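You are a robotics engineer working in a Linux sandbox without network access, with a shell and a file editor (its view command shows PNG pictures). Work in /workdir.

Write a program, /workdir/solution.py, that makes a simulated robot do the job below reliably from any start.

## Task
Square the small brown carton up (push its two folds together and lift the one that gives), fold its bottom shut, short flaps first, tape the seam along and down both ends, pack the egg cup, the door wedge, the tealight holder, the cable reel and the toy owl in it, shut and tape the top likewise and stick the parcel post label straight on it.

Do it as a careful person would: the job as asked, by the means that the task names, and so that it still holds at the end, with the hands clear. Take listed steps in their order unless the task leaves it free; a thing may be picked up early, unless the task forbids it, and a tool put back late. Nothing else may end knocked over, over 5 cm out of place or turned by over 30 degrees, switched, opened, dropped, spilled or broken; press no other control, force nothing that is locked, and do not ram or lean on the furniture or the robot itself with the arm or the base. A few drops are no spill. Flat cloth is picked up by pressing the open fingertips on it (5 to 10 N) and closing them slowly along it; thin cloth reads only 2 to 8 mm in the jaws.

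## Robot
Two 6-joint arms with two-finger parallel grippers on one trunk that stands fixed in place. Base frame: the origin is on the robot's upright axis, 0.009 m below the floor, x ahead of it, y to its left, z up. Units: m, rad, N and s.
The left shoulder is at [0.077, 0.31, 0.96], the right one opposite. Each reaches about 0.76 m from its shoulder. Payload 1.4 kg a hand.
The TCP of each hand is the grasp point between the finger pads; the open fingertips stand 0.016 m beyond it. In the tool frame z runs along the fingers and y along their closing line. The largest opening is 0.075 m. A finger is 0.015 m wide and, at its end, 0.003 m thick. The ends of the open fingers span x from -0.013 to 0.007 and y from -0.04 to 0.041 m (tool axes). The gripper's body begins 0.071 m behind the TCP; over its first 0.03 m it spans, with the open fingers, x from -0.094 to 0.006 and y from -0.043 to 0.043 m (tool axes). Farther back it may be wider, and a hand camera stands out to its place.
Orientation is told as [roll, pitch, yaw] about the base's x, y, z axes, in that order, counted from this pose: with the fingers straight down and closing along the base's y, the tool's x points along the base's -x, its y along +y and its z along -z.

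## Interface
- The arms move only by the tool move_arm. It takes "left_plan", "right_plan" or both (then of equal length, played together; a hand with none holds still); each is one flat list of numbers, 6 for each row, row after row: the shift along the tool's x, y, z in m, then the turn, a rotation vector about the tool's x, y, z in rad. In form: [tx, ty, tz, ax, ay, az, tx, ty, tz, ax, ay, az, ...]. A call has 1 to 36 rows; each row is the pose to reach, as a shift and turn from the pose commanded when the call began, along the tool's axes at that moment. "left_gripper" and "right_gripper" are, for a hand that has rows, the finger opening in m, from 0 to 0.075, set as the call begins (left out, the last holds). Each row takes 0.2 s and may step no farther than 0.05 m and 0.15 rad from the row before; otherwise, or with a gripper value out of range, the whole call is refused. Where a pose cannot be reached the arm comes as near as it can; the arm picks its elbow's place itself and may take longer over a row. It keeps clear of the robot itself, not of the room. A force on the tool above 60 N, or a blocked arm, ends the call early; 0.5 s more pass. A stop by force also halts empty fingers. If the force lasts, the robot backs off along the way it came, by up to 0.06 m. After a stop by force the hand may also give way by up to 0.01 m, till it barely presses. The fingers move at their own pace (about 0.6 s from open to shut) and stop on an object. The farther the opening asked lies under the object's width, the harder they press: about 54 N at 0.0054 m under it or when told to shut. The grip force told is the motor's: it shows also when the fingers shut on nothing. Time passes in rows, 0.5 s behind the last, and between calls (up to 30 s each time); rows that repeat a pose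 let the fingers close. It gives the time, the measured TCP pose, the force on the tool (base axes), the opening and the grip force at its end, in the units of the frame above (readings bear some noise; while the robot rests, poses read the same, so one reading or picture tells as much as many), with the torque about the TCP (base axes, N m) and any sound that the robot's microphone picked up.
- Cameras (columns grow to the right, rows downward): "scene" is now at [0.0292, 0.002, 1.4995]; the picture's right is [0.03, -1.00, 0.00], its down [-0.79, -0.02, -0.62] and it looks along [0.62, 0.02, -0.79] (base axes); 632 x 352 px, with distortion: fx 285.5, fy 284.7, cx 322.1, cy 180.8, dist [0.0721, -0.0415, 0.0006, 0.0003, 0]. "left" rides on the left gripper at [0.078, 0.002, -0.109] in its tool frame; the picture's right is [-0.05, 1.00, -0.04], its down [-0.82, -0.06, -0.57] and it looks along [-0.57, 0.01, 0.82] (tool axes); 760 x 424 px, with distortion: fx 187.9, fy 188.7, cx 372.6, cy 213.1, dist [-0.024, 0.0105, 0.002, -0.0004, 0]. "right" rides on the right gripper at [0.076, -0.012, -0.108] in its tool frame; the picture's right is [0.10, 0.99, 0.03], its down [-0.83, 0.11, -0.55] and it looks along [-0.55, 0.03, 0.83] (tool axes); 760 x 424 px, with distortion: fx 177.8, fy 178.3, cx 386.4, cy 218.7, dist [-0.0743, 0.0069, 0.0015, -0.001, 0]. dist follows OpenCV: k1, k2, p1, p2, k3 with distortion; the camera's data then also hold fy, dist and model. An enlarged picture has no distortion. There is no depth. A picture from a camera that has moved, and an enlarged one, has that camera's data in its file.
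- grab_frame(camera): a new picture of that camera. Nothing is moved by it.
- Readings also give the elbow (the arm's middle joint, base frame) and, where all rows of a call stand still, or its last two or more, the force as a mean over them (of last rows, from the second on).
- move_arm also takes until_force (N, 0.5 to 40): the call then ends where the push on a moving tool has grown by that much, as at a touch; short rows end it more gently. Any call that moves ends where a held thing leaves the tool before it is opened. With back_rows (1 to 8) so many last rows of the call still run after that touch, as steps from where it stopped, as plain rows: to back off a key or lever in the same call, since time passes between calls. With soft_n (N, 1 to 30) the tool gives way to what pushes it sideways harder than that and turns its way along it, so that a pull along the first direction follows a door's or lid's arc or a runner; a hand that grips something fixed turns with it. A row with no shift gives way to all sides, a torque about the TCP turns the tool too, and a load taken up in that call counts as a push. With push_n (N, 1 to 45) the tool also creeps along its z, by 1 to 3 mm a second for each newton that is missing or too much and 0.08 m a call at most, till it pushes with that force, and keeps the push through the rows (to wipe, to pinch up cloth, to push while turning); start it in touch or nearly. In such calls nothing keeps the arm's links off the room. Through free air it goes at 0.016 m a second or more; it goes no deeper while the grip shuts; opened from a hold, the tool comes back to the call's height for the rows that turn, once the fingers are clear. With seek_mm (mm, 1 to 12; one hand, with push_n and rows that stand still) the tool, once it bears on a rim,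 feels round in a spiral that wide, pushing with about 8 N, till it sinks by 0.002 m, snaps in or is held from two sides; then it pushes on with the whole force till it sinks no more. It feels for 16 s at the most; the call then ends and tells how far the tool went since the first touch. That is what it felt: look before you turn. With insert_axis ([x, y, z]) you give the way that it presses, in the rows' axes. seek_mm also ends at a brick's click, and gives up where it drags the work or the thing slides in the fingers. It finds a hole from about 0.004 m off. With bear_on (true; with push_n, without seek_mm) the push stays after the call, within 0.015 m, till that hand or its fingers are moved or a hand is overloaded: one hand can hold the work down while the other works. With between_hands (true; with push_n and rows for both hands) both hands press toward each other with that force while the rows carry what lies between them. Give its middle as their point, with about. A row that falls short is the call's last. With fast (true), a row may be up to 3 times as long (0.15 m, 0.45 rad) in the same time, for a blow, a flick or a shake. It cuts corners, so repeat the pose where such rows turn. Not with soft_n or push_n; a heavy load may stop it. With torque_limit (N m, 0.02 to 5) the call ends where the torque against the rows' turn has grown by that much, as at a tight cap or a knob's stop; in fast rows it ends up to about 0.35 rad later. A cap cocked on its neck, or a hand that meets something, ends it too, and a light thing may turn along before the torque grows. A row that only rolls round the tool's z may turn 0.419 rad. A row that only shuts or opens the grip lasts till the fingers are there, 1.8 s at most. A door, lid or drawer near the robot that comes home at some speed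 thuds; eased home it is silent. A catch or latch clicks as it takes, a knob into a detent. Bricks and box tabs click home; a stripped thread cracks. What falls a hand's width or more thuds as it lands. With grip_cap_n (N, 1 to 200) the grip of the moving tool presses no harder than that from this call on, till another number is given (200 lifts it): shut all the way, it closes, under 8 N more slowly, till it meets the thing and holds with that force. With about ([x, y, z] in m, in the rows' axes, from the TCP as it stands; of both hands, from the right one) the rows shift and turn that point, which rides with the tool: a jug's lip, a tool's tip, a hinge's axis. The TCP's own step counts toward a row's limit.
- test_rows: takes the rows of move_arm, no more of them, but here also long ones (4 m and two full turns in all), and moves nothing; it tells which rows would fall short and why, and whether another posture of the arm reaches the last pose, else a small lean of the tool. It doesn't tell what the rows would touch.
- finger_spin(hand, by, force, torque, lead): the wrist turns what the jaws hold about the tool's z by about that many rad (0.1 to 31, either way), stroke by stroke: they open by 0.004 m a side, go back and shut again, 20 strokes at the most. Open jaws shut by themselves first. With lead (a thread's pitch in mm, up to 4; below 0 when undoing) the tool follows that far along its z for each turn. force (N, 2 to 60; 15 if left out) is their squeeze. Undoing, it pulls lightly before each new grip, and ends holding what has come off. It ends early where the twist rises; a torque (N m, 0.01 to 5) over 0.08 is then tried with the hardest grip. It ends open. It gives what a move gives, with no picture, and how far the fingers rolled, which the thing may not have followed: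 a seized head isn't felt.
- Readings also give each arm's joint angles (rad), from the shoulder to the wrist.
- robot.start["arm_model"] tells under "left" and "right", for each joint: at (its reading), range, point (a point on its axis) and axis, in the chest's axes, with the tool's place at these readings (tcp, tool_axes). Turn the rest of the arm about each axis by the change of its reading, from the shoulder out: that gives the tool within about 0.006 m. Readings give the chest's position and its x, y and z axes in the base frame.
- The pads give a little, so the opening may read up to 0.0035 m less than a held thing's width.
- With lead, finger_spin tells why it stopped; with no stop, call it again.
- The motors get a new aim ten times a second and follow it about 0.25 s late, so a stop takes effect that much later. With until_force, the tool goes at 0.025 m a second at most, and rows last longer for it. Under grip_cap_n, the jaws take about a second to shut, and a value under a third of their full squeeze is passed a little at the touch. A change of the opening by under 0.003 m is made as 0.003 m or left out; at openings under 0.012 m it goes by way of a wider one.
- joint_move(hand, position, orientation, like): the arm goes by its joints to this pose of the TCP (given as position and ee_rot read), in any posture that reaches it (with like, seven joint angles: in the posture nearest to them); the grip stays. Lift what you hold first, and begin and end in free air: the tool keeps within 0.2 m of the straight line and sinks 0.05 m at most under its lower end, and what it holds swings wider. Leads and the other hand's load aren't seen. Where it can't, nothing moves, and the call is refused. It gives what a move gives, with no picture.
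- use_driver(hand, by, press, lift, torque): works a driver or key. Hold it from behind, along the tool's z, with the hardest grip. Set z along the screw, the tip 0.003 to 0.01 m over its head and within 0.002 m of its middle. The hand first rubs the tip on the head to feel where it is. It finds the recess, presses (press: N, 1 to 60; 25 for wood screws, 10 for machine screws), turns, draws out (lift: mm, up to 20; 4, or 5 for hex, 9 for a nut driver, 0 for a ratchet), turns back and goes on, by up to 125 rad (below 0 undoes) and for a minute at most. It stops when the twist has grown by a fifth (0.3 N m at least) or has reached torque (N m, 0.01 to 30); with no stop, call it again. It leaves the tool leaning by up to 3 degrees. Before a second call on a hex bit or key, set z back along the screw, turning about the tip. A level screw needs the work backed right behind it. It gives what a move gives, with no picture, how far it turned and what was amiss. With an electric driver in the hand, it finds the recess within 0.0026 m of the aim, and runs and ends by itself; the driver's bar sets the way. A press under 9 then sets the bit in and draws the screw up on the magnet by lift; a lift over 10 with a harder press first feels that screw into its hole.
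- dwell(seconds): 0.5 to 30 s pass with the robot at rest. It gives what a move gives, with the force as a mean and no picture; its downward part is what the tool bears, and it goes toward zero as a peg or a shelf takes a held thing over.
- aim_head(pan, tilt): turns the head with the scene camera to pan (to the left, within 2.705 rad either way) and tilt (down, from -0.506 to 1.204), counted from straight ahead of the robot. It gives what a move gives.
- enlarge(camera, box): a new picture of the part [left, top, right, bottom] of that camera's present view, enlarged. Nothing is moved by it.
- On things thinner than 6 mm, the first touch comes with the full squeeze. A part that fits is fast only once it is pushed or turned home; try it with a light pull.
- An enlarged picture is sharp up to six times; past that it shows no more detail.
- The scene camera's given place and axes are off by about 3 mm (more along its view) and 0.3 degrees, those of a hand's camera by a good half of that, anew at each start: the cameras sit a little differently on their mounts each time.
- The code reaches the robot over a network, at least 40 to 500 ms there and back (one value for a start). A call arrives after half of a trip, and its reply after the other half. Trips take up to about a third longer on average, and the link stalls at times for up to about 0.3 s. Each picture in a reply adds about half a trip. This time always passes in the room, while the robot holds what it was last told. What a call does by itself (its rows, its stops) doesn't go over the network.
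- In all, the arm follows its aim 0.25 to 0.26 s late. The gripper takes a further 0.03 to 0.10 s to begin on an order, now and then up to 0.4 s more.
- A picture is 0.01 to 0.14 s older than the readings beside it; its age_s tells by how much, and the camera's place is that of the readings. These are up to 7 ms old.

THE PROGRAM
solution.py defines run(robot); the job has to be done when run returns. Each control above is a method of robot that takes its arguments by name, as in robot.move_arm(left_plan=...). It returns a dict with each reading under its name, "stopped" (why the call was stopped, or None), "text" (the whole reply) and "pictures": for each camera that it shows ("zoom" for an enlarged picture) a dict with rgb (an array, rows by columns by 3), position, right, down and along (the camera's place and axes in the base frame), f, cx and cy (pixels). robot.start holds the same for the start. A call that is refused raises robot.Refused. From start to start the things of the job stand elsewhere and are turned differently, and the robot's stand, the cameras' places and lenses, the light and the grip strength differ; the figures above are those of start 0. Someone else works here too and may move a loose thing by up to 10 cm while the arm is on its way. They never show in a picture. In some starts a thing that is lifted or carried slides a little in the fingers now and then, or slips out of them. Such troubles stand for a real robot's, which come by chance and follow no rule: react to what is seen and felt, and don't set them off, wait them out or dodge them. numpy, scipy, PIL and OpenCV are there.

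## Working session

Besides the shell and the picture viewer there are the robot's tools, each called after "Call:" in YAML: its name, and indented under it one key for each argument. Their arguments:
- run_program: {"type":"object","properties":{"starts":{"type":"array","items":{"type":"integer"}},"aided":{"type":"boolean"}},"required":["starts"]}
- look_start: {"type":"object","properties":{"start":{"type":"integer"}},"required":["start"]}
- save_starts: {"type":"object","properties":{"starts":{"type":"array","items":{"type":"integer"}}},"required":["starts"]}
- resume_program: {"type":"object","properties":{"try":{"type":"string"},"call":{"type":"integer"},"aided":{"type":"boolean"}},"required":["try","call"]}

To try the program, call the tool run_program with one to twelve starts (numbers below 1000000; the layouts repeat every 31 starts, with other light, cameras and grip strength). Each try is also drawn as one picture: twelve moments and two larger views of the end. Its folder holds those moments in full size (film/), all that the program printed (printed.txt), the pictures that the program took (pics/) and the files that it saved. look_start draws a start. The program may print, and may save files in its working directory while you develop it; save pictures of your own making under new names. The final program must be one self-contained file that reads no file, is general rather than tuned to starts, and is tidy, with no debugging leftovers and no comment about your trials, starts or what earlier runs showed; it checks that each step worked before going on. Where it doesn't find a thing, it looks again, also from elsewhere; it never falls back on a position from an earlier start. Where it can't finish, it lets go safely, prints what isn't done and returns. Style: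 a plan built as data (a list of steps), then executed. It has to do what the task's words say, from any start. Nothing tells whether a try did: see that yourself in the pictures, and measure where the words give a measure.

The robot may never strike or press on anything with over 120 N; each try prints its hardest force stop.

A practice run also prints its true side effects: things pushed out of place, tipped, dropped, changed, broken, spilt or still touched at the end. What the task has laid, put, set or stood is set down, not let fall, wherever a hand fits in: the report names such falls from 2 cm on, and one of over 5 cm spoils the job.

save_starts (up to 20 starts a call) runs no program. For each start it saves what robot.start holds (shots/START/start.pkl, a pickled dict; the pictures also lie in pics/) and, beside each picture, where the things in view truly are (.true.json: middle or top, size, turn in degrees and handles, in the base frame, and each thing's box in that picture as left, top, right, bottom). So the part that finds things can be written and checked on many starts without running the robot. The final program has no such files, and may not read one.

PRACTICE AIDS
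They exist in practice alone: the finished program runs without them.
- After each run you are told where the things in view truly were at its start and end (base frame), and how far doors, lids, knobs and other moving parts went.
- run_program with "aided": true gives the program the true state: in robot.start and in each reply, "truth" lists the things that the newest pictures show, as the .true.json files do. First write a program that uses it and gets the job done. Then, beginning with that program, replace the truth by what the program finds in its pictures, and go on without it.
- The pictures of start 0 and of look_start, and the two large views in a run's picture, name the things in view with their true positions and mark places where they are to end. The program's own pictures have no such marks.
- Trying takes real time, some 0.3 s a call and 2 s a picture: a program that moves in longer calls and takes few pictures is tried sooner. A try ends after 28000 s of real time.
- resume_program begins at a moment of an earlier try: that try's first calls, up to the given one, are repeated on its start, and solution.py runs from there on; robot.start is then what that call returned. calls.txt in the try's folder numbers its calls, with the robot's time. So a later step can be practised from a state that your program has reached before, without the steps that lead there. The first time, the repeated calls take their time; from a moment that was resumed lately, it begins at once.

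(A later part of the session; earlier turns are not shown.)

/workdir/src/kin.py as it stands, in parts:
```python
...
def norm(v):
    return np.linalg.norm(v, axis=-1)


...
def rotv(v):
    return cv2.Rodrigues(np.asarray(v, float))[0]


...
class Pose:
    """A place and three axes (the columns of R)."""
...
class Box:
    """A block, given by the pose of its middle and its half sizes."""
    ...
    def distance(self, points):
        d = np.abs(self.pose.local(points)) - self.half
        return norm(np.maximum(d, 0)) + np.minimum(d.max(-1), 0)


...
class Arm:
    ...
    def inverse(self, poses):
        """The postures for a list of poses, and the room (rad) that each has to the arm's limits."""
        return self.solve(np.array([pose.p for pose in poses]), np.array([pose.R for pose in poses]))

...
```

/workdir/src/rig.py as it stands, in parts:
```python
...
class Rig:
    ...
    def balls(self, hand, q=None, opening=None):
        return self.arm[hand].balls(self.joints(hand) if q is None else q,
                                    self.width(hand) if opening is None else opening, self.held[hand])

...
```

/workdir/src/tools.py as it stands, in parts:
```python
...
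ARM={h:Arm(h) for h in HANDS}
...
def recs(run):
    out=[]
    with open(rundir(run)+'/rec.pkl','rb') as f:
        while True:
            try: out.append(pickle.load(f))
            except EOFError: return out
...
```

```bash
cd /workdir && grep -n -B4 -A2 'would meet' runs/054_*/log.txt | cut -c1-260 | head -24; cat > tmp/g.py <<'E'
import sys; sys.path.insert(0,'/workdir/src')
from tools import *
for r in recs('054_start13'):
    if 'would meet' in r['text']:
        h='right'; a=ARM[h]; rows=np.reshape(r['args'][h+'_plan'],(-1,6)); ps=[Pose(*r['sent'][h])*Pose(w[:3],rotv(w[3:])) for w in rows]
        q=a.inverse(ps)[0]; m,rad=a.balls(q,.075); st=Box(Pose([0.045, 0, 0.6]), (0.115, 0.41, 0.295))
        for k in range(len(q)):
            d=norm(m[k,:-9,None]-m[k,-9:-5])-rad[:-9,None]-rad[-9:-5]; i,j=np.unravel_index(d.argmin(),d.shape); s=(st.distance(m[k])-rad)[:-9]
            print(k+1,ps[k],np.round(q[k],2),'own %.3f'%d.min(),i,j,'stand %.3f'%s.min(),s.argmin(),np.round(m[k,31],3))
        break
E
python3 tmp/g.py
```

```text
runs/054_start13/log.txt-105-     r [0.2655 -0.2756 0.9932 | 26.1 35.4 -90.1] F[0.4, 0.2, 1.1] w0.0749
runs/054_start13/log.txt-106-#50 grab_frame t=None {'camera': 'right'}
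runs/054_start13/log.txt-107-#51 move_arm t=80.8 
runs/054_start13/log.txt-108-     r [0.2348 -0.2714 0.9368 | -31.4 -25.4 12.8] F[0.1, -0.8, -0.7] w0.0749
runs/054_start13/log.txt:109:     !! right hand out of reach, approached as far as the arm can: row 31 (row 31: the arm would meet the robot's body; short by 0.007 m and 0.087 rad)
runs/054_start13/log.txt-110-XXXXX the move was stopped: out of reach call 51
runs/054_start13/log.txt-111-#52 enlarge t=None {'camera': 'scene', 'box': [209, 134, 449, 268]}
--
runs/054_start13/log.txt-139-     r [0.2667 -0.2761 0.9934 | 26.1 34.9 -89.6] F[0.1, 0.8, -0.3] w0.0749
runs/054_start13/log.txt-140-#64 grab_frame t=None {'camera': 'right'}
runs/054_start13/log.txt-141-#65 move_arm t=110.1 
runs/054_start13/log.txt-142-     r [0.2379 -0.2712 0.9388 | -31.7 -25.7 13.2] F[1.1, -0.5, 1.1] w0.0749
runs/054_start13/log.txt:143:     !! right hand out of reach, approached as far as the arm can: row 31 (row 31: the arm would meet the robot's body; short by 0.007 m and 0.087 rad)
runs/054_start13/log.txt-144-XXXXX the move was stopped: out of reach call 65
runs/054_start13/log.txt-145-#66 enlarge t=None {'camera': 'scene', 'box': [209, 134, 449, 268]}
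--
runs/054_start13/log.txt-173-     r [0.2670 -0.2771 0.9927 | 26.3 34.7 -89.9] F[1.3, -1.2, -0.2] w0.0749
runs/054_start13/log.txt-174-#78 grab_frame t=None {'camera': 'right'}
runs/054_start13/log.txt-175-#79 move_arm t=139.1 
runs/054_start13/log.txt-176-     r [0.2330 -0.2735 0.9335 | -29.9 -24.8 10.5] F[1.7, 0.2, 1.1] w0.0749
runs/054_start13/log.txt:177:     !! right hand out of reach, approached as far as the arm can: row 30 (row 30: the arm would meet the robot's body; short by 0.004 m and 0.052 rad)
runs/054_start13/log.txt-178-XXXXX the move was stopped: out of reach call 79
runs/054_start13/log.txt-179-#80 enlarge t=None {'camera': 'scene', 'box': [209, 134, 449, 268]}
--
1 [0.2610 -0.2711 0.9861 | 25.0 33.1 -87.6] [-0.6  -0.42  2.39  1.12  0.71 -1.08] own 0.052 17 0 stand 0.073 17 [ 0.209 -0.263  1.125]
2 [0.2570 -0.2667 0.9790 | 23.8 30.4 -85.0] [-0.56 -0.42  2.39  1.12  0.66 -1.06] own 0.050 15 0 stand 0.071 17 [ 0.207 -0.254  1.118]
3 [0.2527 -0.2634 0.9724 | 22.6 27.6 -82.3] [-0.51 -0.42  2.39  1.12  0.61 -1.04] own 0.046 15 0 stand 0.070 17 [ 0.203 -0.247  1.112]
4 [0.2485 -0.2602 0.9658 | 21.4 24.9 -79.6] [-0.47 -0.42  2.39  1.11  0.56 -1.02] own 0.042 15 0 stand 0.067 9 [ 0.199 -0.239  1.105]
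5 [0.2443 -0.2581 0.9599 | 20.2 22.2 -76.8] [-0.42 -0.42  2.39  1.11  0.51 -1.  ] own 0.039 15 0 stand 0.060 9 [ 0.195 -0.233  1.098]
6 [0.2400 -0.2560 0.9539 | 18.9 19.6 -73.9] [-0.38 -0.42  2.39  1.1   0.47 -0.99] own 0.036 15 0 stand 0.053 9 [ 0.191 -0.227  1.091]
7 [0.2361 -0.2550 0.9487 | 17.6 16.9 -71.0] [-0.34 -0.42  2.39  1.1   0.42 -0.96] own 0.033 15 0 stand 0.047 9 [ 0.186 -0.222  1.085]
8 [0.2321 -0.2540 0.9434 | 16.2 14.4 -68.0] [-0.29 -0.42  2.39  1.1   0.37 -0.95] own 0.031 15 0 stand 0.041 9 [ 0.181 -0.217  1.078]
9 [0.2286 -0.2540 0.9389 | 14.8 11.8 -65.0] [-0.25 -0.42  2.39  1.09  0.32 -0.93] own 0.029 15 0 stand 0.036 9 [ 0.175 -0.214  1.072]
10 [0.2251 -0.2540 0.9343 | 13.3 9.3 -61.9] [-0.2  -0.42  2.39  1.09  0.27 -0.91] own 0.027 15 0 stand 0.032 9 [ 0.17  -0.21   1.065]
11 [0.2222 -0.2548 0.9306 | 11.9 6.9 -58.7] [-0.16 -0.42  2.39  1.09  0.22 -0.89] own 0.027 15 0 stand 0.028 9 [ 0.164 -0.208  1.059]
12 [0.2193 -0.2556 0.9269 | 10.2 4.5 -55.5] [-0.11 -0.42  2.39  1.08  0.18 -0.87] own 0.026 15 0 stand 0.025 9 [ 0.159 -0.206  1.053]
13 [0.2172 -0.2569 0.9240 | 8.6 2.1 -52.2] [-0.07 -0.42  2.39  1.08  0.13 -0.85] own 0.026 15 0 stand 0.024 9 [ 0.153 -0.205  1.048]
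14 [0.2151 -0.2583 0.9211 | 6.9 -0.2 -48.8] [-0.02 -0.42  2.39  1.07  0.08 -0.83] own 0.026 15 0 stand 0.023 9 [ 0.148 -0.204  1.042]
15 [0.2138 -0.2601 0.9190 | 5.1 -2.4 -45.4] [ 0.02 -0.42  2.39  1.07  0.03 -0.81] own 0.027 15 0 stand 0.023 9 [ 0.143 -0.204  1.037]
16 [0.2125 -0.2618 0.9170 | 3.2 -4.6 -41.9] [ 0.06 -0.42  2.39  1.07 -0.02 -0.79] own 0.029 15 0 stand 0.023 9 [ 0.138 -0.204  1.032]
17 [0.2121 -0.2637 0.9158 | 1.3 -6.7 -38.4] [ 0.11 -0.41  2.39  1.06 -0.07 -0.77] own 0.031 15 0 stand 0.024 9 [ 0.133 -0.205  1.027]
18 [0.2117 -0.2657 0.9147 | -0.8 -8.7 -34.8] [ 0.15 -0.41  2.39  1.06 -0.11 -0.75] own 0.033 15 0 stand 0.026 9 [ 0.128 -0.206  1.022]
19 [0.2122 -0.2675 0.9144 | -2.9 -10.7 -31.1] [ 0.2  -0.41  2.39  1.06 -0.16 -0.73] own 0.032 31 0 stand 0.029 9 [ 0.124 -0.207  1.018]
20 [0.2127 -0.2693 0.9142 | -5.1 -12.5 -27.3] [ 0.24 -0.41  2.39  1.05 -0.21 -0.72] own 0.027 31 0 stand 0.032 9 [ 0.121 -0.21   1.014]
21 [0.2140 -0.2709 0.9148 | -7.4 -14.3 -23.5] [ 0.28 -0.41  2.39  1.05 -0.26 -0.7 ] own 0.021 31 0 stand 0.036 9 [ 0.117 -0.212  1.011]
22 [0.2153 -0.2724 0.9155 | -9.8 -16.0 -19.6] [ 0.33 -0.41  2.39  1.05 -0.31 -0.68] own 0.016 31 0 stand 0.040 9 [ 0.114 -0.214  1.008]
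23 [0.2173 -0.2735 0.9171 | -12.3 -17.6 -15.6] [ 0.37 -0.41  2.39  1.04 -0.36 -0.66] own 0.011 31 0 stand 0.045 9 [ 0.111 -0.217  1.005]
24 [0.2193 -0.2745 0.9186 | -14.9 -19.1 -11.5] [ 0.42 -0.41  2.4   1.04 -0.4  -0.64] own 0.006 31 0 stand 0.050 9 [ 0.109 -0.22   1.002]
25 [0.2219 -0.2749 0.9211 | -17.6 -20.5 -7.4] [ 0.46 -0.41  2.39  1.04 -0.45 -0.62] own 0.002 31 0 stand 0.056 9 [ 0.107 -0.223  1.   ]
26 [0.2245 -0.2753 0.9235 | -20.4 -21.7 -3.2] [ 0.51 -0.41  2.4   1.03 -0.5  -0.6 ] own -0.003 31 0 stand 0.063 9 [ 0.106 -0.226  0.998]
27 [0.2274 -0.2748 0.9268 | -23.2 -22.9 1.0] [ 0.55 -0.41  2.4   1.03 -0.55 -0.58] own -0.007 31 0 stand 0.065 2 [ 0.105 -0.229  0.997]
28 [0.2304 -0.2744 0.9301 | -26.2 -23.9 5.3] [ 0.59 -0.41  2.4   1.02 -0.6  -0.56] own -0.011 31 0 stand 0.066 2 [ 0.104 -0.232  0.996]
29 [0.2335 -0.2730 0.9342 | -29.2 -24.9 9.5] [ 0.64 -0.41  2.4   1.02 -0.65 -0.54] own -0.013 31 0 stand 0.067 2 [ 0.103 -0.235  0.995]
30 [0.2367 -0.2717 0.9383 | -32.3 -25.6 13.9] [ 0.68 -0.41  2.4   1.02 -0.69 -0.52] own -0.016 31 0 stand 0.069 2 [ 0.103 -0.238  0.995]
31 [0.2397 -0.2694 0.9432 | -35.5 -26.3 18.2] [ 0.73 -0.41  2.4   1.01 -0.74 -0.51] own -0.018 31 0 stand 0.070 4 [ 0.103 -0.24   0.995]
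32 [0.2428 -0.2671 0.9480 | -38.7 -26.8 22.6] [ 0.77 -0.4   2.4   1.01 -0.79 -0.48] own -0.020 31 0 stand 0.071 6 [ 0.104 -0.242  0.995]
33 [0.2457 -0.2638 0.9536 | -41.9 -27.2 27.0] [ 0.82 -0.4   2.4   1.01 -0.84 -0.47] own -0.021 31 0 stand 0.072 6 [ 0.104 -0.244  0.995]
34 [0.2485 -0.2605 0.9592 | -45.2 -27.4 31.4] [ 0.86 -0.4   2.4   1.   -0.89 -0.45] own -0.021 31 0 stand 0.073 6 [ 0.105 -0.246  0.996]
35 [0.2508 -0.2563 0.9654 | -48.5 -27.6 35.7] [ 0.9  -0.4   2.4   1.   -0.94 -0.43] own -0.021 31 0 stand 0.074 6 [ 0.106 -0.248  0.998]
36 [0.2531 -0.2520 0.9717 | -51.8 -27.6 40.0] [ 0.95 -0.4   2.4   0.99 -0.98 -0.41] own -0.020 31 0 stand 0.075 6 [ 0.107 -0.249  0.999]
```

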